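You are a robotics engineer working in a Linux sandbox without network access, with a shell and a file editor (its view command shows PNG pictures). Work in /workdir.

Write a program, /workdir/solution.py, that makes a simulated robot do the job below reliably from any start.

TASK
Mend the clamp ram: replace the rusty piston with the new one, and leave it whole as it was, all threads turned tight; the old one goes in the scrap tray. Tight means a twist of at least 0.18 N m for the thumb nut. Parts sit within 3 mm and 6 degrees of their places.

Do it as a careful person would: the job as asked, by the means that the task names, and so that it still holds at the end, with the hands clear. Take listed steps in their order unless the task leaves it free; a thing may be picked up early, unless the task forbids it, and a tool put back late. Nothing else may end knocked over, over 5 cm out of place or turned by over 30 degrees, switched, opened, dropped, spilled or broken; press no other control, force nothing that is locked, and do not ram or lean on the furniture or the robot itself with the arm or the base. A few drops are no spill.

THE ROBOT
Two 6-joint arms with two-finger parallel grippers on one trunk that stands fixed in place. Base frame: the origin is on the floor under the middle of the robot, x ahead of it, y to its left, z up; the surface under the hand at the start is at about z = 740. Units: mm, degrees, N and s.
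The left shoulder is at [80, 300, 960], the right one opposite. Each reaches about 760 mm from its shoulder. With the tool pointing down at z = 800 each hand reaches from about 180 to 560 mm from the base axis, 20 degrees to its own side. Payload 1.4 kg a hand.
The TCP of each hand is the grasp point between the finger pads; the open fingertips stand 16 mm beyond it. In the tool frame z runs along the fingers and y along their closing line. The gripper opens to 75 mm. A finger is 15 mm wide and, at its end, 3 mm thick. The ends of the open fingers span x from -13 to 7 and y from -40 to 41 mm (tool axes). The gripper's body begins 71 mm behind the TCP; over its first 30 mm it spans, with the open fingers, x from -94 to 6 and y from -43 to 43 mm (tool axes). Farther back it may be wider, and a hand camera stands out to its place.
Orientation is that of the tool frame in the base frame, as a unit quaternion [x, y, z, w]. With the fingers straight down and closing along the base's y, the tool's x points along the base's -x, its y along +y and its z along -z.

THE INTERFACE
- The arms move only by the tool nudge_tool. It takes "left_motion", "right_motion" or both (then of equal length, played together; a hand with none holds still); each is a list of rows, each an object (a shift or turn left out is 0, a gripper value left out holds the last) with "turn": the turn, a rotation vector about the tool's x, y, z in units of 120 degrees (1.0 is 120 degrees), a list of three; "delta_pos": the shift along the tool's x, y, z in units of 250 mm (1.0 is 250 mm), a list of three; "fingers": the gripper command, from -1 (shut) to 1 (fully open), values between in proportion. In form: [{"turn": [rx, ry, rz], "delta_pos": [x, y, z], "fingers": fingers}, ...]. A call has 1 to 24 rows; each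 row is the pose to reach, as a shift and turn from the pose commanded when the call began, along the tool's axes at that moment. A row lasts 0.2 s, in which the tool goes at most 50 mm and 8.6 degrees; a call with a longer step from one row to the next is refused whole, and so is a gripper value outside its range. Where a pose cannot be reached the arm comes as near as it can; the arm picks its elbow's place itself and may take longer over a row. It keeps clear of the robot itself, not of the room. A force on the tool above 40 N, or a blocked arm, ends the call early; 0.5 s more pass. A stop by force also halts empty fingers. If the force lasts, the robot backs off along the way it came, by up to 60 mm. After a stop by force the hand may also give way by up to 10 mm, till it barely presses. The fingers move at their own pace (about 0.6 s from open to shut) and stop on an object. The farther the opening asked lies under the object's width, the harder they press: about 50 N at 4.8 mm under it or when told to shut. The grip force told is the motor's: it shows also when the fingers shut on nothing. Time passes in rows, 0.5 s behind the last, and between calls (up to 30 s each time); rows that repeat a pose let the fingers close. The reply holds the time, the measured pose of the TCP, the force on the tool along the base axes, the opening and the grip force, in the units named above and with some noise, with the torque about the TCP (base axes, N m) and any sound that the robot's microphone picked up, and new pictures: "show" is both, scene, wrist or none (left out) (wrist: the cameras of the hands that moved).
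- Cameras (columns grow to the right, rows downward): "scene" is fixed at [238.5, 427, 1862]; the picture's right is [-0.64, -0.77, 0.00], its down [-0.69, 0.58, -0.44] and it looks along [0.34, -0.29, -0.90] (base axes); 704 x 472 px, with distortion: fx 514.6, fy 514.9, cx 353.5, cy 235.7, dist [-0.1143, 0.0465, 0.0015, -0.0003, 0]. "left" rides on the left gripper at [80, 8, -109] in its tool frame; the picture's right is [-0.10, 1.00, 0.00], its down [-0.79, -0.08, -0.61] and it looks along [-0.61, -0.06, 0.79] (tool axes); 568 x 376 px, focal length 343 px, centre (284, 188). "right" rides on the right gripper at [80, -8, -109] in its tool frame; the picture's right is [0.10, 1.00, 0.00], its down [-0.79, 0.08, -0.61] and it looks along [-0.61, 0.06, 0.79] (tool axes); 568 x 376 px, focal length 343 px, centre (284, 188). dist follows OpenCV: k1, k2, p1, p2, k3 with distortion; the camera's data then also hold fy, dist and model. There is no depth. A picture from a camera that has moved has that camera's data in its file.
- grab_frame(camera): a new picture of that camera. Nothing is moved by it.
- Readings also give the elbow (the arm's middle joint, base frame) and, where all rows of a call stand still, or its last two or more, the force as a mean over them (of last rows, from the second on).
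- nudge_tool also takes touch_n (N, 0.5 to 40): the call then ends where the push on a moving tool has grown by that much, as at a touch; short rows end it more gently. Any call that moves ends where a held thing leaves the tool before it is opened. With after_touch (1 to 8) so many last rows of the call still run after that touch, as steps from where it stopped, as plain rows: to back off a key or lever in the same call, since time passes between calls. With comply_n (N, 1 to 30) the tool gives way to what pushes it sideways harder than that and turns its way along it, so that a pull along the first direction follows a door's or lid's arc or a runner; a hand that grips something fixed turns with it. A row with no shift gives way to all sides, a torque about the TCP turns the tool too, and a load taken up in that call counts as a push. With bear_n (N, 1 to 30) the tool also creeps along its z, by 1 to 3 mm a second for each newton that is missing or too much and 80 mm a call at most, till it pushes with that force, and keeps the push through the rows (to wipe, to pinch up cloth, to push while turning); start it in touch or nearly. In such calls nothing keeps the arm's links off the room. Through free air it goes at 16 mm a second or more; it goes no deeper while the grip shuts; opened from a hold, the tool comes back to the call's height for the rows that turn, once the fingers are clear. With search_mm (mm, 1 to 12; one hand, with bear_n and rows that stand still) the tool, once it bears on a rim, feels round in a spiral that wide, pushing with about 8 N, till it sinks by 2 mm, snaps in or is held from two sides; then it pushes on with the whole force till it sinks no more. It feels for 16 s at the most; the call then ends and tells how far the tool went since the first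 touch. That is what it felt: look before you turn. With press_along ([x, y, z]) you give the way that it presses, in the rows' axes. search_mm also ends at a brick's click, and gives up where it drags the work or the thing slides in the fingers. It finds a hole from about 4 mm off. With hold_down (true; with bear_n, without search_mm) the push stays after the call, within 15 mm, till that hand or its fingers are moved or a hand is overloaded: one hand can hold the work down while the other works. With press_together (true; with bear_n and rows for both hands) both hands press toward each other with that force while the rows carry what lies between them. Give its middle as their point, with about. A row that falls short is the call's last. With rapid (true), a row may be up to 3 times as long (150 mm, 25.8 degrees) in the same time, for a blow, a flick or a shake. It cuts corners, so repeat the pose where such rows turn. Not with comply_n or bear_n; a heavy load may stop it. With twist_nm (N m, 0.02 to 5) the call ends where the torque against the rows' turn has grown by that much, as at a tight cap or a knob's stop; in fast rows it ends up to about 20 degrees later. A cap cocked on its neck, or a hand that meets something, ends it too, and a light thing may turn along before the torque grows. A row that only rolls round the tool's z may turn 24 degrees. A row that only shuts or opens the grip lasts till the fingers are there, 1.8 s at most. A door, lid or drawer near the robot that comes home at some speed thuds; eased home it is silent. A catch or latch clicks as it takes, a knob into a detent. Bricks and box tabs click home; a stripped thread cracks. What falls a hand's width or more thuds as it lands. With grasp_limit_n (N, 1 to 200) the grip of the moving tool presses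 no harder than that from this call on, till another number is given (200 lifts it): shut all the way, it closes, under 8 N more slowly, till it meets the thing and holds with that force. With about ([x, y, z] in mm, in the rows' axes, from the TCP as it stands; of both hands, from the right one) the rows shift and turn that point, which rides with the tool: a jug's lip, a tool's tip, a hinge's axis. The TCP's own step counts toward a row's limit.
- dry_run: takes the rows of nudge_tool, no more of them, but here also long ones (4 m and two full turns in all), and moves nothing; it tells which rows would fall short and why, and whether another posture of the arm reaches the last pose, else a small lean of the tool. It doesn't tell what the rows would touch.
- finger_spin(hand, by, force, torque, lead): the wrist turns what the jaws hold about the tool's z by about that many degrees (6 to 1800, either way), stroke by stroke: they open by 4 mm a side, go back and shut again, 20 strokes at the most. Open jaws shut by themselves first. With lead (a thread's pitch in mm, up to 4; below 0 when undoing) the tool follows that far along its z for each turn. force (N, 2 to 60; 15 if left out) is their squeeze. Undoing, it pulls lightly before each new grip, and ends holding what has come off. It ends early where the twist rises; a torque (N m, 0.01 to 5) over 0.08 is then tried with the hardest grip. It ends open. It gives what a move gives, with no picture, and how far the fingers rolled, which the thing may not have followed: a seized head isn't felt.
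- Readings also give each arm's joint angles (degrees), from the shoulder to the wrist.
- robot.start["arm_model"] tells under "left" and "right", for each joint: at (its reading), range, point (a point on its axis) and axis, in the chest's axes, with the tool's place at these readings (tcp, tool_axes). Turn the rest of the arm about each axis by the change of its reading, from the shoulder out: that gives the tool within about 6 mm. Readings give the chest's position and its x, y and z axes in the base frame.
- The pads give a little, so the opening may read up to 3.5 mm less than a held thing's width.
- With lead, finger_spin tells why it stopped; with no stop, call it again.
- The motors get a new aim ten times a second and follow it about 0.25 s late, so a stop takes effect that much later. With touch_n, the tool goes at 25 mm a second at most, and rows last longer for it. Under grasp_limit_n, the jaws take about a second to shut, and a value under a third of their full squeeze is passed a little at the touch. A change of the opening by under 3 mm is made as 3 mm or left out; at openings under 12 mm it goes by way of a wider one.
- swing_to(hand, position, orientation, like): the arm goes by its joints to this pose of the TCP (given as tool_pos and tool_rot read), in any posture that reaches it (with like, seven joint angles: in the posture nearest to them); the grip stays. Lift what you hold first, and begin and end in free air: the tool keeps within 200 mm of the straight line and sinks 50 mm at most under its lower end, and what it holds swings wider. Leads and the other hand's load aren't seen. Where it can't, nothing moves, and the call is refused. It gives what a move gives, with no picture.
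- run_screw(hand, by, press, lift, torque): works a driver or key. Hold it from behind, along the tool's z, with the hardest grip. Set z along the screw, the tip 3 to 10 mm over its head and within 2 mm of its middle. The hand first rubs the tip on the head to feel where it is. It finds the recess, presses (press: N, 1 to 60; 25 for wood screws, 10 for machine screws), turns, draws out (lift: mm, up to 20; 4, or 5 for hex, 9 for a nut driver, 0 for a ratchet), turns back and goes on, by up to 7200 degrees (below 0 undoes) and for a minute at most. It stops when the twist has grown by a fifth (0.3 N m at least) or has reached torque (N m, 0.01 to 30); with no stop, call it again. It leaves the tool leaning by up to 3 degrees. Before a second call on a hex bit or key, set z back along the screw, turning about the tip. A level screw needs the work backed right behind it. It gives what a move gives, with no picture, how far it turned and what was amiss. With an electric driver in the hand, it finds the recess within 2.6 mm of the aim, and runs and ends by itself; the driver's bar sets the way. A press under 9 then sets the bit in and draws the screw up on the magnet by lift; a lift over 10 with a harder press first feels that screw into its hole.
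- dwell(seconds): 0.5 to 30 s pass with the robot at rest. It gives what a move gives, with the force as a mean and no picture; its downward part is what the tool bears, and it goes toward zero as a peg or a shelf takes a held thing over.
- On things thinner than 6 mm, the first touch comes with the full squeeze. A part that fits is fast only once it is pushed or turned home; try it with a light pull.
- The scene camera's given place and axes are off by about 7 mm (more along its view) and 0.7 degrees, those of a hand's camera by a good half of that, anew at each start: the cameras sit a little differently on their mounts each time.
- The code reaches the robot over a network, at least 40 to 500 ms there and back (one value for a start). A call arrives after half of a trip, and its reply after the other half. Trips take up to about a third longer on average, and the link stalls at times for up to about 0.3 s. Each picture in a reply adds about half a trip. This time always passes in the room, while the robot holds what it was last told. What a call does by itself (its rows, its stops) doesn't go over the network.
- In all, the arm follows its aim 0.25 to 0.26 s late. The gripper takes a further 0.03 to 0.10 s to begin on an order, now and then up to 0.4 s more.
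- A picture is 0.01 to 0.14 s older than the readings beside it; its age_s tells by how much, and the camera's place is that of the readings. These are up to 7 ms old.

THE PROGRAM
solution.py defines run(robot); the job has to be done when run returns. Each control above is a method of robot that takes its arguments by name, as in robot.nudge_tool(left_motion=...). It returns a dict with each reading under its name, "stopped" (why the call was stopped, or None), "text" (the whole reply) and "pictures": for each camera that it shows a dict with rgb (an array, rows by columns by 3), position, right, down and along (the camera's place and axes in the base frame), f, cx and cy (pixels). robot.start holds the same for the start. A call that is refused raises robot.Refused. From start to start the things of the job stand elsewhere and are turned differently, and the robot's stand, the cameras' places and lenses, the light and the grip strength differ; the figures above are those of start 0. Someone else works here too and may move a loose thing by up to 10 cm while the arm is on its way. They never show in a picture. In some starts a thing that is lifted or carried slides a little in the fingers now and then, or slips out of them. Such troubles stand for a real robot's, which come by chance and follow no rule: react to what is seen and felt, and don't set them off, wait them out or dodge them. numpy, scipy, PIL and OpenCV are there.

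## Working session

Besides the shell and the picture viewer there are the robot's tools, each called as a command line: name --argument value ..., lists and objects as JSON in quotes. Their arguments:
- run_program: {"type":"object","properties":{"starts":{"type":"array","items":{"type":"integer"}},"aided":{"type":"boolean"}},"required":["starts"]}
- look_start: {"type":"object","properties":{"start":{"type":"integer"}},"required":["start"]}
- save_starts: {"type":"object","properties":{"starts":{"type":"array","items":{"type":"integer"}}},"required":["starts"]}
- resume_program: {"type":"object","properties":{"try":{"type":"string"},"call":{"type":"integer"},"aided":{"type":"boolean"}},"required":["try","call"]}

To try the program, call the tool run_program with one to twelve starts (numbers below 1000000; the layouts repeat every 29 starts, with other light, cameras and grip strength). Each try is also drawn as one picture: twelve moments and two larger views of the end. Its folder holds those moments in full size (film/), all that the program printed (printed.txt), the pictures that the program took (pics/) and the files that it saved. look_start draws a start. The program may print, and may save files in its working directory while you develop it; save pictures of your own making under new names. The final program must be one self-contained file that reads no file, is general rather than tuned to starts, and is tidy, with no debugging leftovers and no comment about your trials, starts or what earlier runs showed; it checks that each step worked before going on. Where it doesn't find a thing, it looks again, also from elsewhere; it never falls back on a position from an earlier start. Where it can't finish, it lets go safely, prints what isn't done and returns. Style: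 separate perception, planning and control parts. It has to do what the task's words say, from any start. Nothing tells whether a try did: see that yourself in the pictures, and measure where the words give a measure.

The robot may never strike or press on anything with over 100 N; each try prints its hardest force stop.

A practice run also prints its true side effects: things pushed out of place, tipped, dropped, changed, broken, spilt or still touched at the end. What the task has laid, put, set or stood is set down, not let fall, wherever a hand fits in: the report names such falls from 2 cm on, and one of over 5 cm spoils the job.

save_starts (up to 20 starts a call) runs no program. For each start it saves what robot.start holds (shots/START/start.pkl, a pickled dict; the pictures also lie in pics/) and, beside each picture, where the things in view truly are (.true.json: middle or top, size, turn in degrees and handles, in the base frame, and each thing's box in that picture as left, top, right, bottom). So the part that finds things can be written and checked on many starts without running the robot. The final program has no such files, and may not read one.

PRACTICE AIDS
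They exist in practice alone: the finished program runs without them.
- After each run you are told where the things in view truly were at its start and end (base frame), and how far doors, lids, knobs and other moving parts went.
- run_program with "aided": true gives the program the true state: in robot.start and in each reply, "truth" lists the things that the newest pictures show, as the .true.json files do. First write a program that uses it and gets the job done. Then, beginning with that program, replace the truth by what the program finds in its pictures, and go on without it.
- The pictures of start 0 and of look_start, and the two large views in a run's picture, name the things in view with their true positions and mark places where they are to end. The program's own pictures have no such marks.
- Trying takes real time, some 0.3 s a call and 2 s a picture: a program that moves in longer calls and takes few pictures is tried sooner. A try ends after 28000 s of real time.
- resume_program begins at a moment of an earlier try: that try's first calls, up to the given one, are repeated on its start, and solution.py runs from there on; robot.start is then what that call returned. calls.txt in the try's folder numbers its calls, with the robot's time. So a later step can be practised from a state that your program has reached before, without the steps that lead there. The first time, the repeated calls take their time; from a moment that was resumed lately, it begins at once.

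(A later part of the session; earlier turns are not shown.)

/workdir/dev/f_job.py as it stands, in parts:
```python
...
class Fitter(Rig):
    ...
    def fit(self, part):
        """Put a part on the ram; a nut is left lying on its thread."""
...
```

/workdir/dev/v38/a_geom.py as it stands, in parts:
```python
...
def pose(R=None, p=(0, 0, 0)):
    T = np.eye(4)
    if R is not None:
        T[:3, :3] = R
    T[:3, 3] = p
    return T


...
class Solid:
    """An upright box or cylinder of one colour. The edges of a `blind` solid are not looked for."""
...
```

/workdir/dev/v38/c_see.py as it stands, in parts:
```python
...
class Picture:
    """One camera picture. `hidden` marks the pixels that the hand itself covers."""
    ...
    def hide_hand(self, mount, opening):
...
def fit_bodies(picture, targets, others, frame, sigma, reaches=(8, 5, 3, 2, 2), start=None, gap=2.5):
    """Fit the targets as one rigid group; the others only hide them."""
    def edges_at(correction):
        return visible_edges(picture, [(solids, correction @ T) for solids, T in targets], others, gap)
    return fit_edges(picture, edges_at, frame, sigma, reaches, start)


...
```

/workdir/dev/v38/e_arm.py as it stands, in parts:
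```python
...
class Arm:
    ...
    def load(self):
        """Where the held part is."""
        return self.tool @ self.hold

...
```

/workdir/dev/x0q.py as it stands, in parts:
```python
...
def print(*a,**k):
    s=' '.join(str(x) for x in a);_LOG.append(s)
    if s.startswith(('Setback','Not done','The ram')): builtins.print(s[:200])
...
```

View /tmp/a.png

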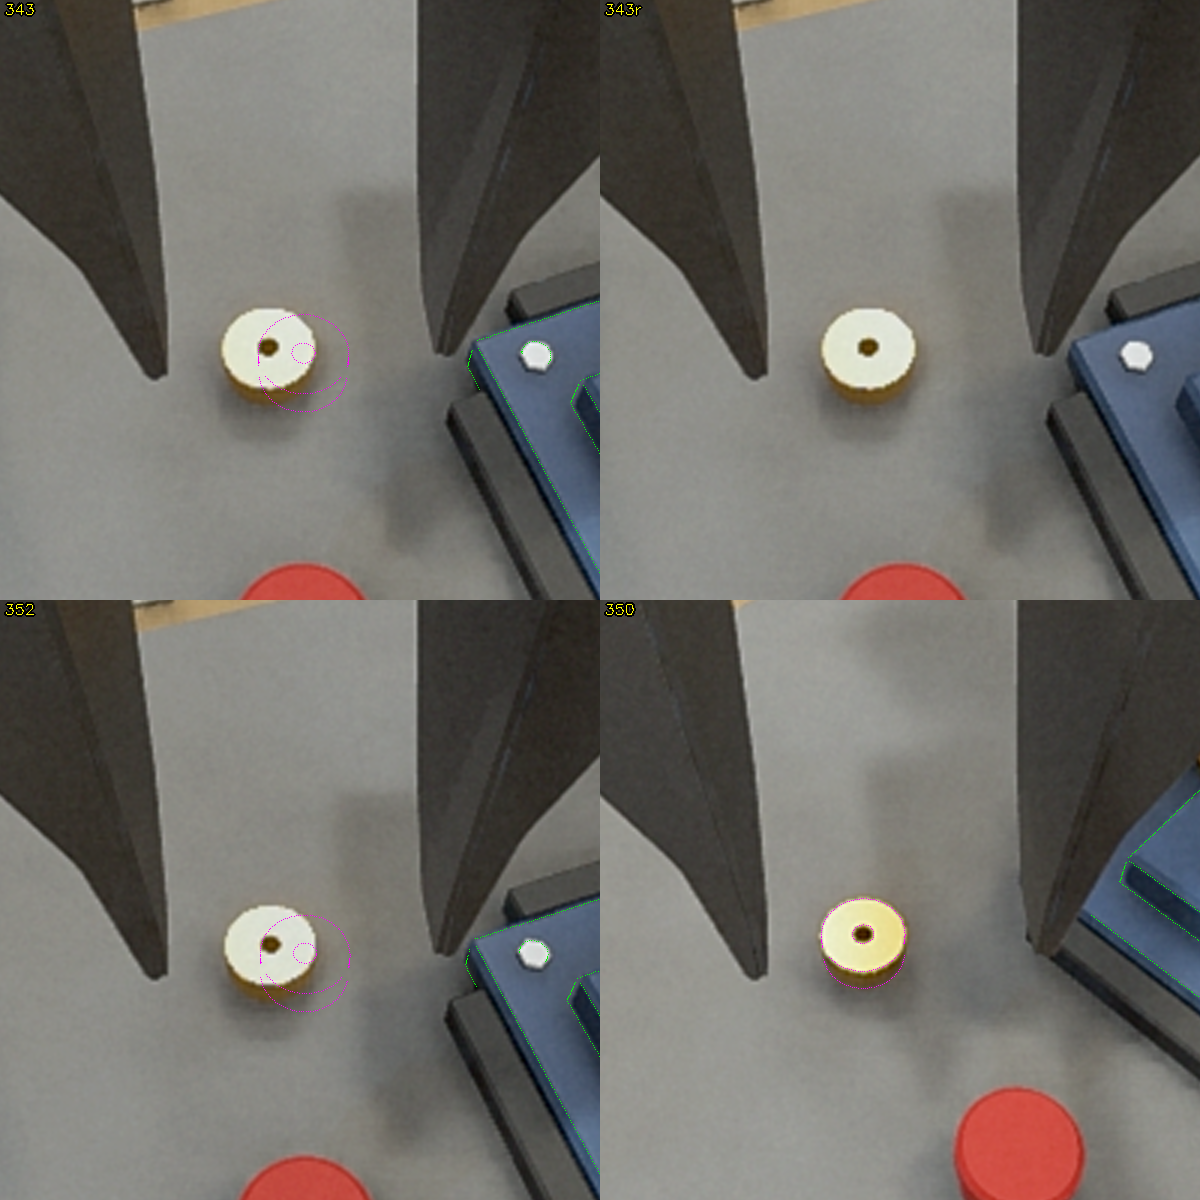

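```bash
cd /workdir/dev; sed -n 1,292p c_see.py
```

```text
# ======================================================================================================
# Perception
# ======================================================================================================

VIVID = ("blue", "red", "brass", "yellow", "rust")
ALIKE = {"blue": ["blue"], "red": ["red", "rust"], "rust": ["red", "rust", "brass"],
         "brass": ["brass", "yellow"], "yellow": ["brass"]}


def likeness(rgb, colour):
    """How well pixels match a named colour, from 0 to 1."""
    r, g, b = rgb[..., 0], rgb[..., 1], rgb[..., 2]
    total = r + g + b + 20
    if colour == "blue":
        return ramp((b - r) / total, 0.06, 0.12)
    if colour == "red":
        return ramp((r - g) / total, 0.2, 0.3)
    if colour == "rust":
        return ramp((r - 1.5 * g + 0.5 * b) / total, 0.025, 0.08)
    if colour == "steel":
        return 1 - likeness(rgb, "rust")
    if colour == "yellow":
        return ramp((g - b) / total, 0.14, 0.2)
    glare = ramp(np.minimum(r, g), 215, 240)
    return np.maximum(ramp((g - b) / total, 0.08, 0.15) * ramp((r - b) / total, 0.1, 0.2), glare)


class Picture:
    """One camera picture. `hidden` marks the pixels that the hand itself covers."""

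    def __init__(self, data):
        self.rgb = data["rgb"]
        self.image = cv2.GaussianBlur(self.rgb.astype(np.float32), (0, 0), 0.7)
        self.focal, self.middle = data["f"], np.array([data["cx"], data["cy"]]) - 0.5
        axes = Rotation.from_matrix(np.c_[data["right"], data["down"], data["along"]]).as_matrix()
        self.told_pose = pose(axes, data["position"])
        self.lens, self.hidden = data.get("dist"), np.zeros(self.rgb.shape[:2], np.uint8)
        self.camera, self.q, self.sighted = None, None, 0

    def pixels(self, points):
        flat = points[..., :2] / np.maximum(points[..., 2:], 1)
        if self.lens is not None:
            square = np.minimum((flat ** 2).sum(-1, keepdims=True), 1.5)
            flat = flat * (1 + self.lens[0] * square + self.lens[1] * square ** 2)
        return self.focal * flat + self.middle

    def rays(self, pixels):
        return np.c_[(pixels - self.middle) / self.focal, np.ones(len(pixels))]

    def sample(self, pixels, image=None):
        return cv2.remap(self.image if image is None else image, pixels[..., 0].astype(np.float32),
                         pixels[..., 1].astype(np.float32), cv2.INTER_LINEAR, borderMode=cv2.BORDER_REPLICATE)

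    def shows(self, pixels, border=4):
        height, width = self.hidden.shape
        inside = ((pixels > border) & (pixels < [width - 1 - border, height - 1 - border])).all(1)
        inside[inside] = self.hidden[pixels[inside, 1].astype(int), pixels[inside, 0].astype(int)] == 0
        return inside

    def hide_hand(self, mount, opening):
        view = inverse(mount)
        for side in (1, -1):
            outline = np.vstack([[[6, 26, -75]], FINGER, [[-80, 2, -70], [6, 2, -75]]]) + [0, opening / 2, 0]
            cv2.fillPoly(self.hidden, [np.int32(np.round(self.pixels(apply(view, outline * [1, side, 1]))))], 1)
        body = [[8, -90, -57], [8, 90, -57], [8, 90, -90], [8, -90, -90]]
        cv2.fillPoly(self.hidden, [np.int32(self.pixels(apply(view, body)))], 1)
        self.hidden = cv2.dilate(self.hidden, cv2.getStructuringElement(cv2.MORPH_ELLIPSE, (9, 9)))


def cast(bodies, rays):
    """Depth and face (three numbers a solid, -1 for none) that rays meet. Bodies: (solids, pose in the camera)."""
    depth, face, number = np.full(len(rays), np.inf), np.full(len(rays), -1), 0
    for solids, T in bodies:
        origin, local = inverse(T)[:3, 3], rays @ T[:3, :3]
        for solid in solids:
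            d, f = solid.entry(origin, local)
            nearer = d < depth
            depth[nearer], face[nearer] = d[nearer], 3 * number + f[nearer]
            number += 1
    return depth, face


def colours_of(bodies, faces):
    return np.array([solid.colour for solids, _ in bodies for solid in solids] + ["none"])[faces // 3]


def normals(picture, points, tangents):
    along = picture.pixels(points + 0.1 * tangents) - picture.pixels(points)
    size = np.linalg.norm(along, axis=1) + 1e-9
    return np.c_[-along[:, 1], along[:, 0]] / size[:, None], size > 0.02 * picture.focal / points[:, 2]


def visible_edges(picture, targets, others, gap):
    """The targets' edge points in view: place, normal in the picture, and the colours on either side."""
    points, tangents, owners, number = [], [], [], 0
    for solids, T in targets:
        for solid in solids:
            if not solid.blind:
                p, t = solid.edges(inverse(T)[:3, 3], gap)
                points.append(apply(T, p))
                tangents.append(t @ T[:3, :3].T)
                owners.append(np.full(len(p), number))
            number += 1
    points, tangents, owners = np.vstack(points), np.vstack(tangents), np.concatenate(owners)
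    keep = points[:, 2] > 30
    keep[keep] = picture.shows(picture.pixels(points[keep]))
    points, owners = points[keep], owners[keep]
    normal, usable = normals(picture, points, tangents[keep])
    probes = np.vstack([picture.pixels(points) + step * normal for step in (0, -0.4, 0.4, -2.2, 2.2)])
    depth, face = (a.reshape(5, -1) for a in cast(targets + others, picture.rays(probes)))
    keep = (usable & (depth[0] > points[:, 2] - 0.7) & (face[1] != face[2]) & (face[1] == face[3])
            & (face[2] == face[4]) & ((face[1] // 3 == owners) | (face[2] // 3 == owners)))
    return points[keep], normal[keep], colours_of(targets + others, face[1:3, keep])


def seek_edges(picture, pixels, normal, colours, reach):
    """Offset along each normal to the likeliest edge within `reach` pixels, and how much it is trusted."""
    steps = np.arange(-reach - 2.5, reach + 2.6, 0.5)
    line = pixels[:, None] + steps[None, :, None] * normal[:, None]
    aside = np.c_[normal[:, 1], -normal[:, 0]][:, None]
    profile = (picture.sample(line - aside) + picture.sample(line) + picture.sample(line + aside)) / 3
    slope = np.linalg.norm(profile[:, 2:] - profile[:, :-2], axis=2)
    before, after, steps = profile[:, 1:-9], profile[:, 9:-1], steps[5:-5]
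    left, peak, right = slope[:, 3:-5], slope[:, 4:-4], slope[:, 5:-3]
    darker = np.diff(np.isin(colours, ("finger", "hole")).astype(int), axis=0).T
    trust = np.where(darker, ramp(darker * (before.sum(2) - after.sum(2)), 10, 40), 1.0)
    for colour in VIVID:
        first, second = (colours == colour)[..., None] & (darker == 0)
        if first.any() or second.any():
            a, b = likeness(before, colour), likeness(after, colour)
            trust *= np.where(first, a, 1 - 0.8 * a * second) * np.where(second, b, 1 - 0.8 * b * first)
    merit = np.minimum(peak, 25) ** 0.7 * trust * np.exp(-0.5 * (steps / reach) ** 2)
    merit *= (peak >= left) & (peak > right) & (peak > 4)
    best = np.arange(len(pixels)), merit.argmax(1)
    offset = steps[best[1]] + 0.25 * (left - right)[best] / np.minimum((left - 2 * peak + right)[best], -1e-6)
    weight = (merit[best] > 0) * trust[best] * ramp(peak[best], 3, 14)
    return np.where(weight > 0, offset, 0), weight


class Fit:
    """Result of an edge fit: the correction (in the camera's frame), and how much of the outline supports it.

    An edge between faces of one colour may be too faint to see, so its absence counts little against the `share`.
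    """

    def __init__(self, correction, found, share, covariance):
        self.correction, self.found, self.share, self.covariance = correction, found, share, covariance
        self.merit, self.good = found * self.share ** 2, self.share > (0.5 if found < 150 else 0.42) and found > 15


def fit_edges(picture, edges_at, frame, sigma, reaches, start=None):
    """Move edges onto the picture's. `edges_at(correction)` lists them; `sigma` is the leeway along `frame`'s axes."""
    x = np.zeros(6) if start is None else np.array(start, float)
    prior = np.linalg.inv(sigma if np.ndim(sigma) == 2 else np.diag(np.square(sigma)))
    found, share, information = 0, 0.0, prior
    for reach in reaches:
        now = frame @ twist_pose(x)
        points, normal, colours = edges_at(now @ inverse(frame))
        if len(points) < 8:
            found, share = 0, 0.0
            break
        offset, weight = seek_edges(picture, picture.pixels(points), normal, colours, reach)
        depth = points[:, 2:]
        gradient = np.c_[normal, -(normal * points[:, :2] / depth).sum(1)] * picture.focal / depth
        J = np.c_[gradient @ frame[:3, :3], np.radians(np.cross(points - now[:3, 3], gradient)) @ frame[:3, :3]]
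        step = np.zeros(6)
        for scale in (0.6, 0.5, 0.35, 0.25, 0.25, 0.25):
            miss = offset - J @ step
            w = weight / (1 + (miss / max(scale * reach, 0.7)) ** 2) ** 2 * min(1.0, (3 / reach) ** 2)
            information = J.T @ (J * w[:, None]) + prior
            step = np.linalg.solve(information, J.T @ (w * offset) - prior @ x)
        x = np.r_[x[:3] + step[:3], turn_vector(turn(step[3:]) @ turn(x[3:]))]
        met = (np.abs(offset - J @ step) < np.maximum(0.9, 0.5 * picture.focal / depth[:, 0])) & (weight > 0.2)
        faint = (colours[0] == colours[1]) & (weight <= 0.2)
        found, share = int(met.sum()), met.sum() / (len(points) - 0.7 * faint.sum())
    return Fit(frame @ twist_pose(x) @ inverse(frame), found, share, np.linalg.inv(information))


def fit_bodies(picture, targets, others, frame, sigma, reaches=(8, 5, 3, 2, 2), start=None, gap=2.5):
    """Fit the targets as one rigid group; the others only hide them."""
    def edges_at(correction):
        return visible_edges(picture, [(solids, correction @ T) for solids, T in targets], others, gap)
    return fit_edges(picture, edges_at, frame, sigma, reaches, start)


def colour_shift(picture, targets, others, reach):
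    """The shift in the picture (pixels) at which the targets' colours match it best."""
    cell = 4
    height, width = np.array(picture.hidden.shape) // cell
    u, v = np.meshgrid(np.arange(width) * cell + 1.5, np.arange(height) * cell + 1.5)
    _, face = cast(targets + others, picture.rays(np.c_[u.ravel(), v.ravel()]))
    face[face // 3 >= sum(len(solids) for solids, _ in targets)] = -1
    colours = colours_of(targets, face).reshape(u.shape)
    small = cv2.resize(picture.image, (width, height), interpolation=cv2.INTER_AREA)
    shown = 1 - cv2.resize(picture.hidden, (width, height), interpolation=cv2.INTER_NEAREST)
    pad = reach // cell
    merit = -1e-3 * np.hypot(*np.mgrid[-pad:pad + 1, -pad:pad + 1])
    for colour, worth in (("blue", 1), ("red", 3), ("brass", 1), ("yellow", 1)):
        if (colours == colour).sum() > 3:
            seen = np.pad((likeness(small, colour) - 0.4) * shown, pad).astype(np.float32)
            merit += worth * cv2.matchTemplate(seen, (colours == colour).astype(np.float32), cv2.TM_CCORR)
    row, column = np.unravel_index(merit.argmax(), merit.shape)
    return np.array([column - pad, row - pad]) * float(cell)


def candidates(picture, bodies, region, yaws=(0,), cell=3.0):
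    """Where upright bodies may stand, by the colours of their tops: (score, pose), the best first.

    `region` gives the corners (low x, low y, high x, high y) and the level of the ground to be searched.
    """
    x, y = np.meshgrid(np.arange(region[0], region[2], cell), np.arange(region[1], region[3], cell))
    view, scores, count = inverse(picture.camera), np.zeros((len(yaws),) + x.shape, np.float32), 0
    for solid, T in ((solid, T) for solids, T in bodies for solid in solids):
        if solid.colour not in VIVID or solid.blind:
            continue
        top = solid.centre[2] + solid.half[2]
        pixels = picture.pixels(apply(view, np.dstack([x, y, np.full(x.shape, region[4] + T[2, 3] + top)])))
        seen = picture.sample(pixels, likeness(picture.image, solid.colour).astype(np.float32))
        seen *= picture.shows(pixels.reshape(-1, 2), 0).reshape(x.shape)
        steps = int((length(solid.half[:2]) + length(apply(T, solid.centre)[:2]) + 35) / cell)
        u, v = np.meshgrid(*[np.arange(-steps, steps + 1) * cell] * 2)
        for score, yaw in zip(scores, yaws):
            points = apply(inverse(pose(turn([0, 0, yaw])) @ T), np.c_[u.ravel(), v.ravel(), 0 * u.ravel()])
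            points[:, 2] = top
            distance = solid.distance(points).reshape(u.shape)
            inside, around = distance < 0.1, (distance > 15) & (distance < 35)
            score += cv2.filter2D(seen, -1, inside / inside.sum() - around / around.sum())
        count += 1
    best = scores.max(0) / count
    peaks = np.argwhere((best == cv2.dilate(best, np.ones((15, 15)))) & (best > 0.08))
    found = [(best[i, j], pose(turn([0, 0, yaws[scores[:, i, j].argmax()]]), (x[i, j], y[i, j], region[4])))
             for i, j in peaks]
    return sorted(found, key=lambda candidate: -candidate[0])[:5]


def colour_share(picture, points, bodies, colours):
    """The share of these ground points, as far as they are in view, that show one of the colours; else None."""
    points = apply(inverse(picture.camera), points)
    pixels = picture.pixels(points)
    shown = picture.shows(pixels) & (cast(in_view(picture, bodies), picture.rays(pixels))[0] > points[:, 2])
    if shown.sum() < len(points) / 5:
        return None
    rgb = picture.sample(pixels[shown][None])[0]
    return float((np.max([likeness(rgb, colour) for colour in colours], axis=0) > 0.6).mean())


def find_mount(picture, mount, opening):
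    """Where the camera really sits on the hand, from the outline of the fingers. Returns it with the fit."""
    t = np.array([0.15, 0.38, 0.62, 0.85])[:, None]
    line = np.vstack([a + (b - a) * t for a, b in zip(FINGER, FINGER[1:])]) + [0, opening / 2, 0]
    along = np.repeat(np.diff(FINGER, axis=0), len(t), axis=0)
    points = np.vstack([line, line * [1, -1, 1]])
    tangents = np.vstack([along, -along * [1, -1, 1]])
    tangents /= np.linalg.norm(tangents, axis=1)[:, None]
    view = inverse(mount)

    shape = np.zeros(picture.hidden.shape, np.float32)
    for half in np.split(picture.pixels(apply(view, points)), 2):
        cv2.fillPoly(shape, [np.int32(half)], 1)
    shape -= cv2.GaussianBlur(shape, (0, 0), 5)
    shape[int(picture.middle[1]) + 80:] = 0
    darkness = np.pad(-np.log(picture.image.mean(2) + 10), 36, mode="edge")
    merit = cv2.matchTemplate(darkness, shape - shape.mean(), cv2.TM_CCORR)
    row, column = np.unravel_index(merit.argmax(), merit.shape)
    start = np.r_[column - 36, row - 36, 0, 0, 0, 0] * view[2, 3] / picture.focal

    def edges_at(correction):
        T = correction @ view
        p = apply(T, points)
        keep = picture.shows(picture.pixels(p)) & (picture.pixels(p)[:, 1] < picture.middle[1] + 110)
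        return p[keep], normals(picture, p, tangents @ T[:3, :3].T)[0][keep], np.full((2, keep.sum()), "finger")
    fit = fit_edges(picture, edges_at, np.eye(4), [12, 12, 12, 0.9, 0.9, 0.9], (12, 8, 6, 4, 3, 2, 2), start)
    return inverse(fit.correction @ view), fit


def in_view(picture, bodies):
    view = inverse(picture.camera)
    return [(solids, view @ T) for solids, T in bodies]


def finger_bodies(tool, opening):
    """The fingers of a hand as solids, to hide what lies behind them from another camera."""
    return [([block(half_x, 4 + half_x / 4, top - 20, top, "dark", (7 - half_x, side * (opening / 2 + 3 + half_x / 4)))
              for side in (1, -1) for half_x, top in ((13, 17), (22, -3), (31, -23), (40, -43))], tool)]


def prospect(picture, shift, ram, carried):
    """How many points of the ram's outline the camera would see after a shift, past what its hand carries."""
    targets = in_view(picture, [(solids, shifted(T, -shift)) for solids, T in ram])
    return len(visible_edges(picture, targets, in_view(picture, carried), 2.5)[0])
```

```bash
cd /workdir/dev; sed -n 400,460p c_see.py; cat b_model.py; cat ov.py; cat t13.py
```

```text
        if any(fit.share > (0.75 if part.height > 100 else 0.9) and fit.found > part.least_seen for _, fit in fits):
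            break
    return fits


def search(picture, part, others):
    """Look all over the board, and on what stands on it, for a part lying in any way: its pose, or None."""
    rest, options = greyed(picture, others, ALIKE[part.mark.colour]), []
    yaws = (0,) if part.is_round else range(0, 180, 15)
    for score, spot in candidates(rest, [([part.mark], np.eye(4))], (-160, -520, 280, 520, 0), yaws)[:3]:
        dbg('cand', score, spot[:3, 3])  # DBG
        fits = postures_at(picture, part, spot, others)
        guess, best = max(fits, key=lambda pair: pair[1].merit)
        if best.share < 0.68 and part.grips:
            propped = fit_propped(picture, part, guess, others)
            if propped[1].share > 0.65 and propped[1].merit > 1.5 * best.merit:
                fits.append(propped)
        for found, fit in fits:
            match = colour_match(rest, part, found, others)
            dbg('   option', tilt_of(found), found[:3, 3], heading_of(found), fit.share, fit.found, match)  # DBG
            if fit.good and fit.found > part.least_seen and match > 0.35:
                options.append((fit.merit * match * (1.15 if tilt_of(found) < 1 else 1), fit.share, found))
        if any(share > 0.65 for _, share, _ in options):
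            break
    return max(options, key=lambda option: option[0])[2] if options else None


def fit_level(picture, part, expected, others):
    """How far above its seat a part on the ram is, likeliest as `expected`; None where it is not there."""
    guesses = [shifted(part.seat, level * UP) for level in (expected, *np.arange(0, part.guided + 3, 4))]
    fits = [fit_part(picture, part, guess, others, guess, [1, 1, 3, 1, 1, 1], (5, 3, 2, 2)) for guess in guesses]
    found, fit = max(fits, key=lambda pair: pair[1].merit * (1.15 if pair is fits[0] else 1))
    return max(found[2, 3] - part.seat[2, 3], 0) if fit.good else None


SLIDES = [(shift, swing) for shift in (0, 8) for swing in (-48, -32, -16, 0, 16, 32, 48)]


def fit_held(picture, part, tool, hold, doubt, others):
    """A held part's pose as its own hand's camera shows it, and the fit. It may have slid or swung in the fingers."""
    frame = tool @ pose(p=PINCH)
    best = fit_part(picture, part, tool @ hold, others, frame, doubt + np.diag([0.5, 0.3, 0.5, 0.2, 0.4, 0.2]) ** 2)
    for slides, enough in ((((0, 0), (6, 0), (0, 8), (0, -8)), 0.62), (SLIDES, 0.5)):
        for shift, swing in slides if best[1].share < enough else ():
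            guess = frame @ twist_pose([0, 0, shift, 0, swing, 0]) @ inverse(frame) @ tool @ hold
            other = fit_part(picture, part, guess, others, frame, [4, 0.7, 4, 1, 6, 1], (12, 8, 5, 3, 2, 2))
            if other[1].found > part.least_seen and other[1].merit > 1.6 * best[1].merit + 3:
                best = other
    return best


def fit_watched(picture, part, guess, others):
    """A held part's pose as a camera shows it from the side, or None. Its distance is left as guessed."""
    frame = pose(picture.camera[:3, :3], guess[:3, 3])
    fits = [fit_part(picture, part, shifted(guess, height * UP), others, frame, [2.5, 3, 0.3, 0.2, 0.2, 0.8])
            for height in (0, -4, 4)]
    found, fit = max(fits, key=lambda pair: pair[1].merit)
    return found if fit.share > 0.55 and fit.found > 50 else None


# ======================================================================================================
# What the things are like (mm; each from its own foot)
# ======================================================================================================

STUD_Y, STUD_TOP, BARREL_TOP, BORE_FLOOR = 45.0, 127.0, 96.0, 30.0
HEAD_SPIGOT, HEAD_HEIGHT, NUT_HEIGHT, PAD_HEIGHT, PISTON_HEIGHT = 6.0, 20.8, 17.7, 25.0, 128.0
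HEAD_SEAT = BARREL_TOP - HEAD_SPIGOT
NUT_SEAT = HEAD_SEAT + HEAD_HEIGHT
ROD_TOP = BORE_FLOOR + PISTON_HEIGHT
PAD_SEAT = 144.3

BARREL = [block(53.3, 73.3, 0, 14.8, "blue"), block(26.7, 57.1, 14.8, 27.5, "blue"),
          drum(23.75, 27.5, BARREL_TOP, "steel"), block(10, 4, 16, 26, "brass", (36, 0), blind=True)]
for _s in (-1, 1):
    BARREL += [drum(2.85, 27.5, STUD_TOP, "steel", (0, _s * STUD_Y)),
               drum(4, 14.8, 18, "steel", (42.1, _s * 60)), drum(4, 14.8, 18, "steel", (-42.1, _s * 60)),
               block(6.5, 54.5, 0, 11.8, "dark", (_s * 61.5, 0), blind=True),
               block(39.5, 6.5, 0, 11.8, "dark", (0, _s * 81.5), blind=True)]
BARREL += [hole(20.95, BARREL_TOP)]
HEAD = [block(24.93, 57.4, HEAD_SPIGOT, HEAD_HEIGHT, "blue"), drum(19, 0, HEAD_SPIGOT, "blue", blind=True),
        hole(6.45, HEAD_HEIGHT), hole(3.4, HEAD_HEIGHT, (0, STUD_Y)), hole(3.4, HEAD_HEIGHT, (0, -STUD_Y))]
NUT = [drum(7.2, 0, 6.9, "brass"), drum(12.77, 6.9, NUT_HEIGHT, "brass"), hole(3.25, NUT_HEIGHT)]
PAD = [drum(14.75, 0, 16.4, "red"), drum(16.85, 16.4, 23.1, "red"), drum(14.5, 23.1, PAD_HEIGHT, "red", blind=True)]
OLD_PISTON, NEW_PISTON = ([drum(19, 0, 20.5, colour), drum(5.9, 20.5, 125.7, colour),
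                           drum(4.45, 125.7, PISTON_HEIGHT, colour)] for colour in ("rust", "steel"))
NEW_PISTON += [drum(19.02, 3.7, 16.3, "rust")]
TRAY_FLOOR, TRAY_SHAPE = 4.0, block(55, 85, 0, 30, "yellow")
TRAY = [block(55, 85, 0, TRAY_FLOOR, "yellow")]
for _s in (-1, 1):
    TRAY += [block(1.5, 85, 0, 30, "yellow", (_s * 53.5, 0)), block(55, 1.5, 0, 30, "yellow", (0, _s * 83.5))]
BOARD_LEVEL, TABLE = 752.0, -12.0
BOARD = block(160, 410, TABLE, 0, "grey", (70, 0))
PITCH, THREAD_LENGTH = 1.0, 6.0

# The hand cameras in the tool frame, and one finger's outline from its root to its tip and back.
MOUNT = {hand: pose(Rotation.from_matrix([[-0.0975 * side, -0.787, -0.6092], [0.9952, -0.077 * side, -0.0597 * side],
                                          [0, -0.6121, 0.7908]]).as_matrix(), (80, 7.8 * side, -109.1))
         for hand, side in (("left", 1), ("right", -1))}
FINGER = np.array([[6, 23.49, -49], [6, 20.71, -42], [6, 16.49, -32], [6, 11.42, -20], [6, 7.36, -10], [6, 5.64, 0],
                   [6, 4.19, 8], [6, 2.74, 16], [6, -0.03, 16], [-4.78, -0.03, 16], [-12.74, 0.07, 8],
                   [-19.68, 0.17, 0], [-29.04, 0.9, -10], [-38.03, 1.5, -20], [-46.8, 2.07, -30]])
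PINCH, FULL_OPENING, FULL_SQUEEZE = np.array([-2.0, 0.0, 8.0]), 75.0, 200


class Part:
    """A loose part: its shape, how it is handled, its seat on the ram, and where it is known to be.

    It is gripped `grips[0]` above its foot, or `grips[1]` if it has fallen over, to one of the `tilts`.
    Up to `guided` above its seat it is still on its rod or in its bore; within `play` of its seat it counts as home.
    Its weight draws the arm down by up to `sag`.
    """

    def __init__(self, name, solids, width, grips, seat, guided, tilts=(0,), sag=0, squeeze=FULL_SQUEEZE):
        self.name, self.solids, self.width, self.grips, self.tilts = name, solids, width, grips, tilts
        self.seat, self.guided, self.sag, self.squeeze = pose(p=seat), guided - seat[2], sag, squeeze
        self.outline = np.vstack([solid.edges(UP, 6)[0] for solid in solids])
        self.height, self.radius = self.outline[:, 2].max(), np.hypot(*self.outline.T[:2]).max()
        self.mark = max(solids, key=lambda solid: solid.half[0])
        self.is_round, self.least_seen = self.mark.is_round, min(0.4 * len(self.outline), 80)
        self.play = 5.0 if self.height > 100 else 2.5
        self.pose, self.seated, self.last_seen = self.seat, True, None

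    @property
    def body(self):
        return self.solids, self.pose

    @property
    def level(self):
        return self.pose[2, 3] - self.seat[2, 3]

    @property
    def top(self):
        return apply(self.pose, self.outline)[:, 2].max()

    @property
    def upright(self):
        return tilt_of(self.pose) < 20

    def resting(self, tilt, yaw=0.0):
        """Its pose when it touches level ground so tilted, with its widest piece over the origin."""
        R = turn([0, 0, yaw]) @ turn([0, tilt, 0])
        return pose(R, -(self.outline @ R[2]).min() * UP - R @ self.mark.centre * [1, 1, 0])

    def is_over_seat(self, T):
        return length((T[:2, 3] - self.seat[:2, 3])) < 4 + self.play

    def lose(self):
        self.last_seen, self.pose, self.seated = self.pose, None, False

    def find(self, T):
        """Take it that the part is at T; of two ends that look alike, each is where it was nearest to."""
        keep = self.is_round or self.last_seen is None
        self.pose = T if keep else pose(nearest_axes(T, self.last_seen[:3, :3], False), T[:3, 3])

    def sit(self, level=0.0):
        """Take it that the part is on the ram, so far above its seat."""
        self.pose, self.seated = shifted(self.seat, level * UP), True


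class Scene:
    """What is known of the things. The pad is held gently, since its socket has to stay round."""

    def __init__(self):
        self.pad = Part("rubber pad", PAD, 33.4, (17.5, 16.5), (0, 0, PAD_SEAT), ROD_TOP, (0, 83, 180), squeeze=10)
        self.nuts = [Part(f"{name} thumb nut", NUT, 25.4, (14, 10), (0, y, NUT_SEAT), STUD_TOP, (0, 51, 90, 180))
                     for name, y in (("left", STUD_Y), ("right", -STUD_Y))]
        self.head = Part("ram head", HEAD, 49.8, (14.5, 14.5), (0, 0, HEAD_SEAT), ROD_TOP, sag=14)
        self.old, self.new = (Part(name, solids, 11.4, (106, 80), (0, 0, BORE_FLOOR), BARREL_TOP, (0, 97, 80, 55), 14)
                              for name, solids in (("rusty piston", OLD_PISTON), ("new piston", NEW_PISTON)))
        self.tray = Part("scrap tray", TRAY, 110, (), (0, 0, 0), 0)
        self.parts = [self.pad, *self.nuts, self.head, self.old, self.new, self.tray]
        self.bad_spots = []
        for part in (self.new, self.tray):
            part.pose, part.seated = None, False

    def ram(self, but=None):
        return [(BARREL, np.eye(4))] + [part.body for part in self.parts if part.seated and part is not but]

    def loose(self, but=None):
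        return [part.body for part in self.parts if not part.seated and part.pose is not None and part is not but]

    def bodies(self, but=None):
        return self.ram(but) + self.loose(but)


# ov.py run scale cols crop(x0,y0,x1,y1 or -) n1 n2 ... : overlays (upright)
exec(open('a_geom.py').read()+open('b_model.py').read()+open('c_see.py').read())
import sys,pickle,glob,json
from mont import mont
run=f'../runs/{sys.argv[1]}';sc=float(sys.argv[2]);cols=int(sys.argv[3]);crop=sys.argv[4]
try: P={p['n']:p for p in pickle.load(open(run+'/pics.pkl','rb'))}
except Exception: P={}
files=sorted(f for f in glob.glob(run+'/pics/*.png') if not f.split('/')[-1].startswith('000') and 'scene' not in f)
ims=[];lab=[]
for a in sys.argv[5:]:
    n=int(a.rstrip('r'));p=P.get(n)
    n=min(P,key=lambda k:abs(k-n));p=P[n];f=files[len(files)-len(P)+sorted(P).index(n)]
    im=cv2.imread(f);d=json.load(open(f[:-3]+'json'));d['rgb']=im[...,::-1];pic=Picture(d)
    im=cv2.resize((255*(im/255)**.75).astype(np.uint8),None,fx=sc,fy=sc,interpolation=cv2.INTER_CUBIC)
    if p and a[-1]!='r':
        if 'mount' in p: pic.hide_hand(p['mount'],p['opening'])
        last={f[0]:f for f in p['fits']}
        for k,(name,bodies,sh,fo) in enumerate(last.values()):
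            B=[]
            for so,T in bodies:
                S=[]
                for r,c,h,col,bl in so:
                    s=Solid(r,c,h,(c[2]-h[2],c[2]+h[2]),col,bl);S.append(s)
                B.append((S,T))
            pts=visible_edges(pic,B,[],2.0/sc)[0]
            for u,v in np.round((pic.pixels(pts)+.5)*sc-.5).astype(int):
                if 0<=v<im.shape[0] and 0<=u<im.shape[1]: im[v,u]=[(0,255,0),(255,0,255),(0,255,255),(255,255,0)][k%4]
    if crop!='-':
        x0,y0,x1,y1=[int(int(v)*sc) for v in crop.split(',')];im=im[y0:y1,x0:x1]
    ims.append(im if 'scene' in f else np.ascontiguousarray(im[::-1,::-1]));lab.append(a)
mont(ims,'/tmp/a.png',cols,1.0,lab)
# errors of held-part estimates against truth
import sys,re,glob,numpy as np,collections
np.set_printoptions(precision=1,suppress=True,linewidth=200)
for f in sorted(glob.glob(f'/workdir/runs/{sys.argv[1]}_*/printed.txt')):
    D=collections.defaultdict(list);L=open(f).read().split('\n')
    for a,l in zip(L,L[1:]):
        m=re.match(r'\s+true (.*) \[(.*)\] (\S+) (\S+) mine \[(.*)\] (\S+) (\S+)',l)
        if m and 'hold change' in a:
            t,e=np.array(m[2].split(),float),np.array(m[5].split(),float)
            if np.hypot(*t[:2])<60: D[m[1][-8:]].append(np.r_[e-t,float(m[7])-float(m[4])])
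    print(f.split('/')[-2])
    for k,v in D.items(): v=np.array(v);print('  ',k,len(v),'mean',v.mean(0),'max',np.abs(v).max(0))
```

```bash
cd /workdir/dev; cat > /tmp/w.py <<'E'
import glob,cv2,numpy as np
from multiprocessing import Pool
def f(run):
    out=[]
    for cam in('left','right'):
        fs=sorted(glob.glob(run+f'/pics/*{cam}.png'))[::3]
        mx=[];med=[];hi=[]
        for p in fs:
            im=cv2.GaussianBlur(cv2.imread(p).astype(np.float32),(0,0),.7);m=np.minimum(im[...,1],im[...,2])
            mx.append(np.percentile(m,99.98));sat=(im.max(2)-im.min(2))/(im.sum(2)+20)
            g=m[(sat<.05)&(m>60)];med.append(np.median(g));hi.append(np.percentile(g,85))
        out.append('%s n=%d white max %.0f med %.0f | board med %.0f max %.0f hi %.0f'%(cam[0],len(fs),max(mx),np.median(mx),np.median(med),max(med),np.percentile(hi,90)))
    return run[-12:]+'  '+'   '.join(out)
with Pool(2) as p:
    for l in p.map(f,sorted(glob.glob('/workdir/runs/03[58]_start*'))): print(l)
import pickle
run='/workdir/runs/038_start136';P={p['n']:p for p in pickle.load(open(run+'/pics.pkl','rb'))}
files=sorted(f for f in glob.glob(run+'/pics/*.png') if not f.split('/')[-1].startswith('000') and 'scene' not in f)
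for n in(343,350):
    f=files[len(files)-len(P)+sorted(P).index(n)];im=cv2.imread(f)[...,::-1];print(f,im[138:152:3,284:310:4].reshape(-1,3).tolist())
E
python3 /tmp/w.py
```

```text
numpy/_core/fromnumeric.py:3860: RuntimeWarning: Mean of empty slice.
  return _methods._mean(a, axis=axis, dtype=dtype,
numpy/_core/_methods.py:144: RuntimeWarning: invalid value encountered in divide
  ret = ret.dtype.type(ret / rcount)
multiprocessing.pool.RemoteTraceback: 
"""
Traceback (most recent call last):
  File "/tmp/w.py", line 11, in f
    g=m[(sat<.05)&(m>60)];med.append(np.median(g));hi.append(np.percentile(g,85))
                                                             ~~~~~~~~~~~~~^^^^^^
IndexError: index -1 is out of bounds for axis 0 with size 0
"""

The above exception was the direct cause of the following exception:

Traceback (most recent call last):
  File "/tmp/w.py", line 15, in <module>
    for l in p.map(f,sorted(glob.glob('/workdir/runs/03[58]_start*'))): print(l)
             ~~~~~^^^^^^^^^^^^^^^^^^^^^^^^^^^^^^^^^^^^^^^^^^^^^^^^^^^^
IndexError: index -1 is out of bounds for axis 0 with size 0
```

```bash
cd /workdir/dev; sed -i 's/g=m\[(sat<.05)&(m>60)\];/g=np.r_[m[(sat<.08)\&(m>60)],60];/' /tmp/w.py; python3 /tmp/w.py 2>&1 | tail -26
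```

```text
035_start118  l n=33 white max 249 med 222 | board med 116 max 132 hi 139   r n=8 white max 252 med 215 | board med 133 max 141 hi 196
035_start119  l n=38 white max 255 med 246 | board med 133 max 144 hi 160   r n=11 white max 232 med 220 | board med 133 max 145 hi 196
035_start120  l n=35 white max 255 med 250 | board med 138 max 159 hi 164   r n=9 white max 246 med 225 | board med 134 max 153 hi 206
035_start122  l n=33 white max 255 med 254 | board med 146 max 169 hi 179   r n=9 white max 253 med 238 | board med 158 max 168 hi 224
035_start123  l n=18 white max 255 med 255 | board med 167 max 186 hi 209   r n=26 white max 255 med 250 | board med 155 max 172 hi 208
035_start126  l n=33 white max 255 med 244 | board med 147 max 169 hi 203   r n=9 white max 255 med 252 | board med 158 max 165 hi 227
035_start127  l n=35 white max 255 med 255 | board med 158 max 187 hi 196   r n=7 white max 236 med 204 | board med 126 max 141 hi 186
035_start130  l n=24 white max 242 med 220 | board med 110 max 125 hi 132   r n=17 white max 255 med 220 | board med 124 max 141 hi 189
035_start131  l n=26 white max 255 med 244 | board med 146 max 167 hi 181   r n=17 white max 249 med 223 | board med 145 max 149 hi 158
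035_start134  l n=35 white max 213 med 191 | board med 113 max 126 hi 158   r n=9 white max 245 med 223 | board med 142 max 159 hi 198
038_start135  l n=37 white max 255 med 236 | board med 138 max 161 hi 164   r n=9 white max 255 med 232 | board med 148 max 165 hi 210
038_start136  l n=40 white max 238 med 217 | board med 118 max 137 hi 141   r n=8 white max 244 med 209 | board med 127 max 135 hi 187
038_start137  l n=40 white max 255 med 238 | board med 135 max 148 hi 160   r n=9 white max 233 med 211 | board med 133 max 145 hi 197
038_start138  l n=38 white max 255 med 241 | board med 152 max 181 hi 177   r n=9 white max 254 med 242 | board med 168 max 177 hi 232
038_start139  l n=37 white max 255 med 241 | board med 122 max 147 hi 148   r n=9 white max 229 med 194 | board med 120 max 133 hi 191
038_start141  l n=36 white max 255 med 255 | board med 175 max 191 hi 223   r n=7 white max 248 med 232 | board med 147 max 160 hi 211
038_start143  l n=35 white max 255 med 235 | board med 129 max 149 hi 163   r n=9 white max 249 med 227 | board med 137 max 148 hi 203
038_start144  l n=35 white max 255 med 251 | board med 157 max 179 hi 189   r n=9 white max 252 med 243 | board med 158 max 171 hi 222
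038_start145  l n=40 white max 255 med 243 | board med 138 max 153 hi 181   r n=9 white max 255 med 255 | board med 173 max 196 hi 247
038_start150  l n=39 white max 255 med 255 | board med 144 max 166 hi 174   r n=9 white max 252 med 230 | board med 128 max 134 hi 203
038_start157  l n=37 white max 255 med 252 | board med 139 max 157 hi 165   r n=8 white max 235 med 213 | board med 129 max 135 hi 187
038_start161  l n=13 white max 255 med 245 | board med 122 max 139 hi 149   r n=3 white max 252 med 203 | board med 122 max 130 hi 140
/workdir/runs/038_start136/pics/392_left.png [[214, 220, 202], [213, 219, 198], [214, 218, 198], [215, 221, 199], [216, 221, 194], [214, 219, 190], [189, 181, 142], [215, 218, 201], [215, 223, 204], [203, 200, 168], [192, 188, 160], [213, 217, 195], [214, 220, 191], [223, 222, 186], [213, 218, 202], [214, 219, 204], [51, 35, 0], [52, 34, 2], [214, 220, 197], [213, 219, 193], [222, 222, 184], [216, 221, 205], [211, 218, 201], [217, 213, 189], [212, 211, 179], [212, 219, 197], [214, 219, 194], [215, 215, 187], [215, 220, 207], [215, 221, 205], [215, 221, 204], [214, 220, 202], [215, 222, 199], [214, 220, 194], [120, 114, 95]]
/workdir/runs/038_start136/pics/401_left.png [[57, 37, 15], [197, 177, 106], [231, 223, 141], [229, 224, 148], [233, 230, 168], [213, 202, 147], [79, 65, 50], [144, 125, 62], [226, 214, 125], [231, 219, 138], [231, 225, 151], [232, 229, 167], [229, 231, 177], [143, 134, 96], [234, 217, 125], [229, 213, 124], [229, 220, 137], [237, 229, 156], [228, 228, 166], [231, 231, 177], [236, 234, 187], [226, 210, 113], [231, 216, 126], [230, 224, 141], [40, 16, 0], [240, 234, 174], [229, 231, 177], [234, 237, 193], [228, 211, 114], [229, 214, 124], [240, 231, 148], [66, 43, 0], [239, 234, 172], [230, 230, 178], [235, 237, 192]]
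```

```bash
cd /workdir/dev; cat > g1.py <<'E'
exec(open('a_geom.py').read()+open('b_model.py').read()+open('c_see.py').read())
import sys,pickle,glob,json,collections
from multiprocessing import Pool
np.set_printoptions(suppress=True,linewidth=200,precision=2)
def gain(rgb): return np.clip(160/np.percentile(rgb[::4,::4,1],70),1,1.5)
def f(run):
    P={p['n']:p for p in pickle.load(open(run+'/pics.pkl','rb'))}
    files=sorted(f for f in glob.glob(run+'/pics/*.png') if not f.split('/')[-1].startswith('000') and 'scene' not in f)
    D=collections.defaultdict(list);G=[]
    for i,n in enumerate(sorted(P)):
        p=P[n];fn=files[len(files)-len(P)+i];d=json.load(open(fn[:-3]+'json'));d['rgb']=cv2.imread(fn)[...,::-1]
        pic=Picture(d);pic.hide_hand(p['mount'],p['opening']);im=pic.image;g=gain(d['rgb']);G.append(g)
        best={}
        for F in p['fits']:
            if F[0] not in best or F[2]**2*F[3]>best[F[0]][2]**2*best[F[0]][3]: best[F[0]]=F
        for name,bodies,sh,fo in best.values():
            if sh<.4 or fo<30: continue
            B=[([Solid(r,c,h,(c[2]-h[2],c[2]+h[2]),col,bl) for r,c,h,col,bl in so],T) for so,T in bodies];r=[]
            for k in(1,g):
                pic.image=im*np.float32(k);fit=fit_bodies(pic,B,[],pose(p=B[0][1][:3,3]),[1,1,1,.3,.3,.3],(3,2,2),gap=1.5 if 'nut' in name else 2.5);r.append(fit.share)
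            D[name.split()[-1]].append(r+[n])
    s=run[-8:]+' gain %.2f..%.2f..%.2f'%tuple(np.percentile(G,[5,50,95]))
    for k in('ram','nut','head','pad','piston','tray'):
        A=np.array(D[k])
        if len(A): e=A[:,1]-A[:,0];s+=' | %s %.2f %+.2f (%+.2f..%+.2f)'%(k,A[:,0].mean(),e.mean(),e.min(),e.max())
    return s
with Pool(2) as p:
    for l in p.map(f,[glob.glob(f'/workdir/runs/03[58]_start{s}')[0] for s in (134,136,130,118,139,137,141,145)]): print(l)
E
python3 g1.py
```

```text
start134 gain 1.08..1.33..1.48 | ram 0.65 +0.02 (-0.03..+0.08) | nut 0.78 +0.04 (-0.02..+0.21) | head 0.72 +0.01 (-0.01..+0.04) | pad 0.82 +0.01 (-0.08..+0.10) | piston 0.76 +0.00 (-0.01..+0.06) | tray 0.75 -0.00 (-0.00..+0.00)
start136 gain 1.18..1.31..1.50 | ram 0.70 +0.01 (-0.02..+0.06) | nut 0.81 +0.06 (-0.01..+0.57) | head 0.86 +0.00 (-0.01..+0.02) | pad 0.91 +0.01 (-0.01..+0.03) | piston 0.79 +0.00 (-0.02..+0.02) | tray 0.83 +0.00 (-0.00..+0.01)
start130 gain 1.13..1.33..1.50 | ram 0.70 +0.01 (-0.02..+0.04) | nut 0.86 +0.02 (-0.01..+0.15) | head 0.82 +0.01 (-0.01..+0.02) | pad 0.94 +0.01 (-0.01..+0.05) | piston 0.78 +0.01 (-0.02..+0.05) | tray 0.83 +0.00 (+0.00..+0.01)
start118 gain 1.13..1.25..1.42 | ram 0.70 +0.01 (-0.04..+0.03) | nut 0.87 +0.01 (-0.01..+0.08) | head 0.79 +0.00 (-0.02..+0.02) | pad 0.94 +0.01 (-0.02..+0.05) | piston 0.78 +0.01 (-0.01..+0.03) | tray 0.84 +0.00 (-0.00..+0.01)
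start139 gain 1.13..1.26..1.45 | ram 0.71 +0.01 (-0.03..+0.04) | nut 0.86 +0.02 (+0.00..+0.13) | head 0.81 +0.01 (-0.01..+0.04) | pad 0.94 +0.00 (+0.00..+0.01) | piston 0.81 +0.01 (-0.01..+0.04) | tray 0.82 +0.00 (+0.00..+0.00)
start137 gain 1.07..1.17..1.33 | ram 0.68 +0.01 (-0.03..+0.04) | nut 0.86 +0.01 (-0.02..+0.07) | head 0.75 +0.01 (-0.01..+0.02) | pad 0.93 +0.00 (-0.01..+0.03) | piston 0.79 +0.00 (+0.00..+0.02) | tray 0.82 +0.00 (-0.00..+0.00)
start141 gain 1.00..1.00..1.09 | ram 0.71 +0.00 (-0.00..+0.01) | nut 0.89 +0.00 (+0.00..+0.01) | head 0.80 +0.00 (-0.01..+0.01) | pad 0.93 +0.00 (+0.00..+0.00) | piston 0.80 +0.00 (+0.00..+0.02) | tray 0.79 +0.00 (-0.00..+0.00)
start145 gain 1.00..1.05..1.17 | ram 0.71 +0.00 (-0.01..+0.02) | nut 0.83 +0.00 (-0.01..+0.04) | head 0.82 +0.00 (+0.00..+0.01) | pad 0.87 +0.01 (-0.01..+0.04) | piston 0.83 +0.00 (-0.01..+0.01) | tray 0.76 +0.00 (+0.00..+0.00)
```

```bash
cd /workdir/dev; python3 ov.py 038_start138 1.5 2 84,20,484,320 244 251 258 264
```

```text
(no output)
```

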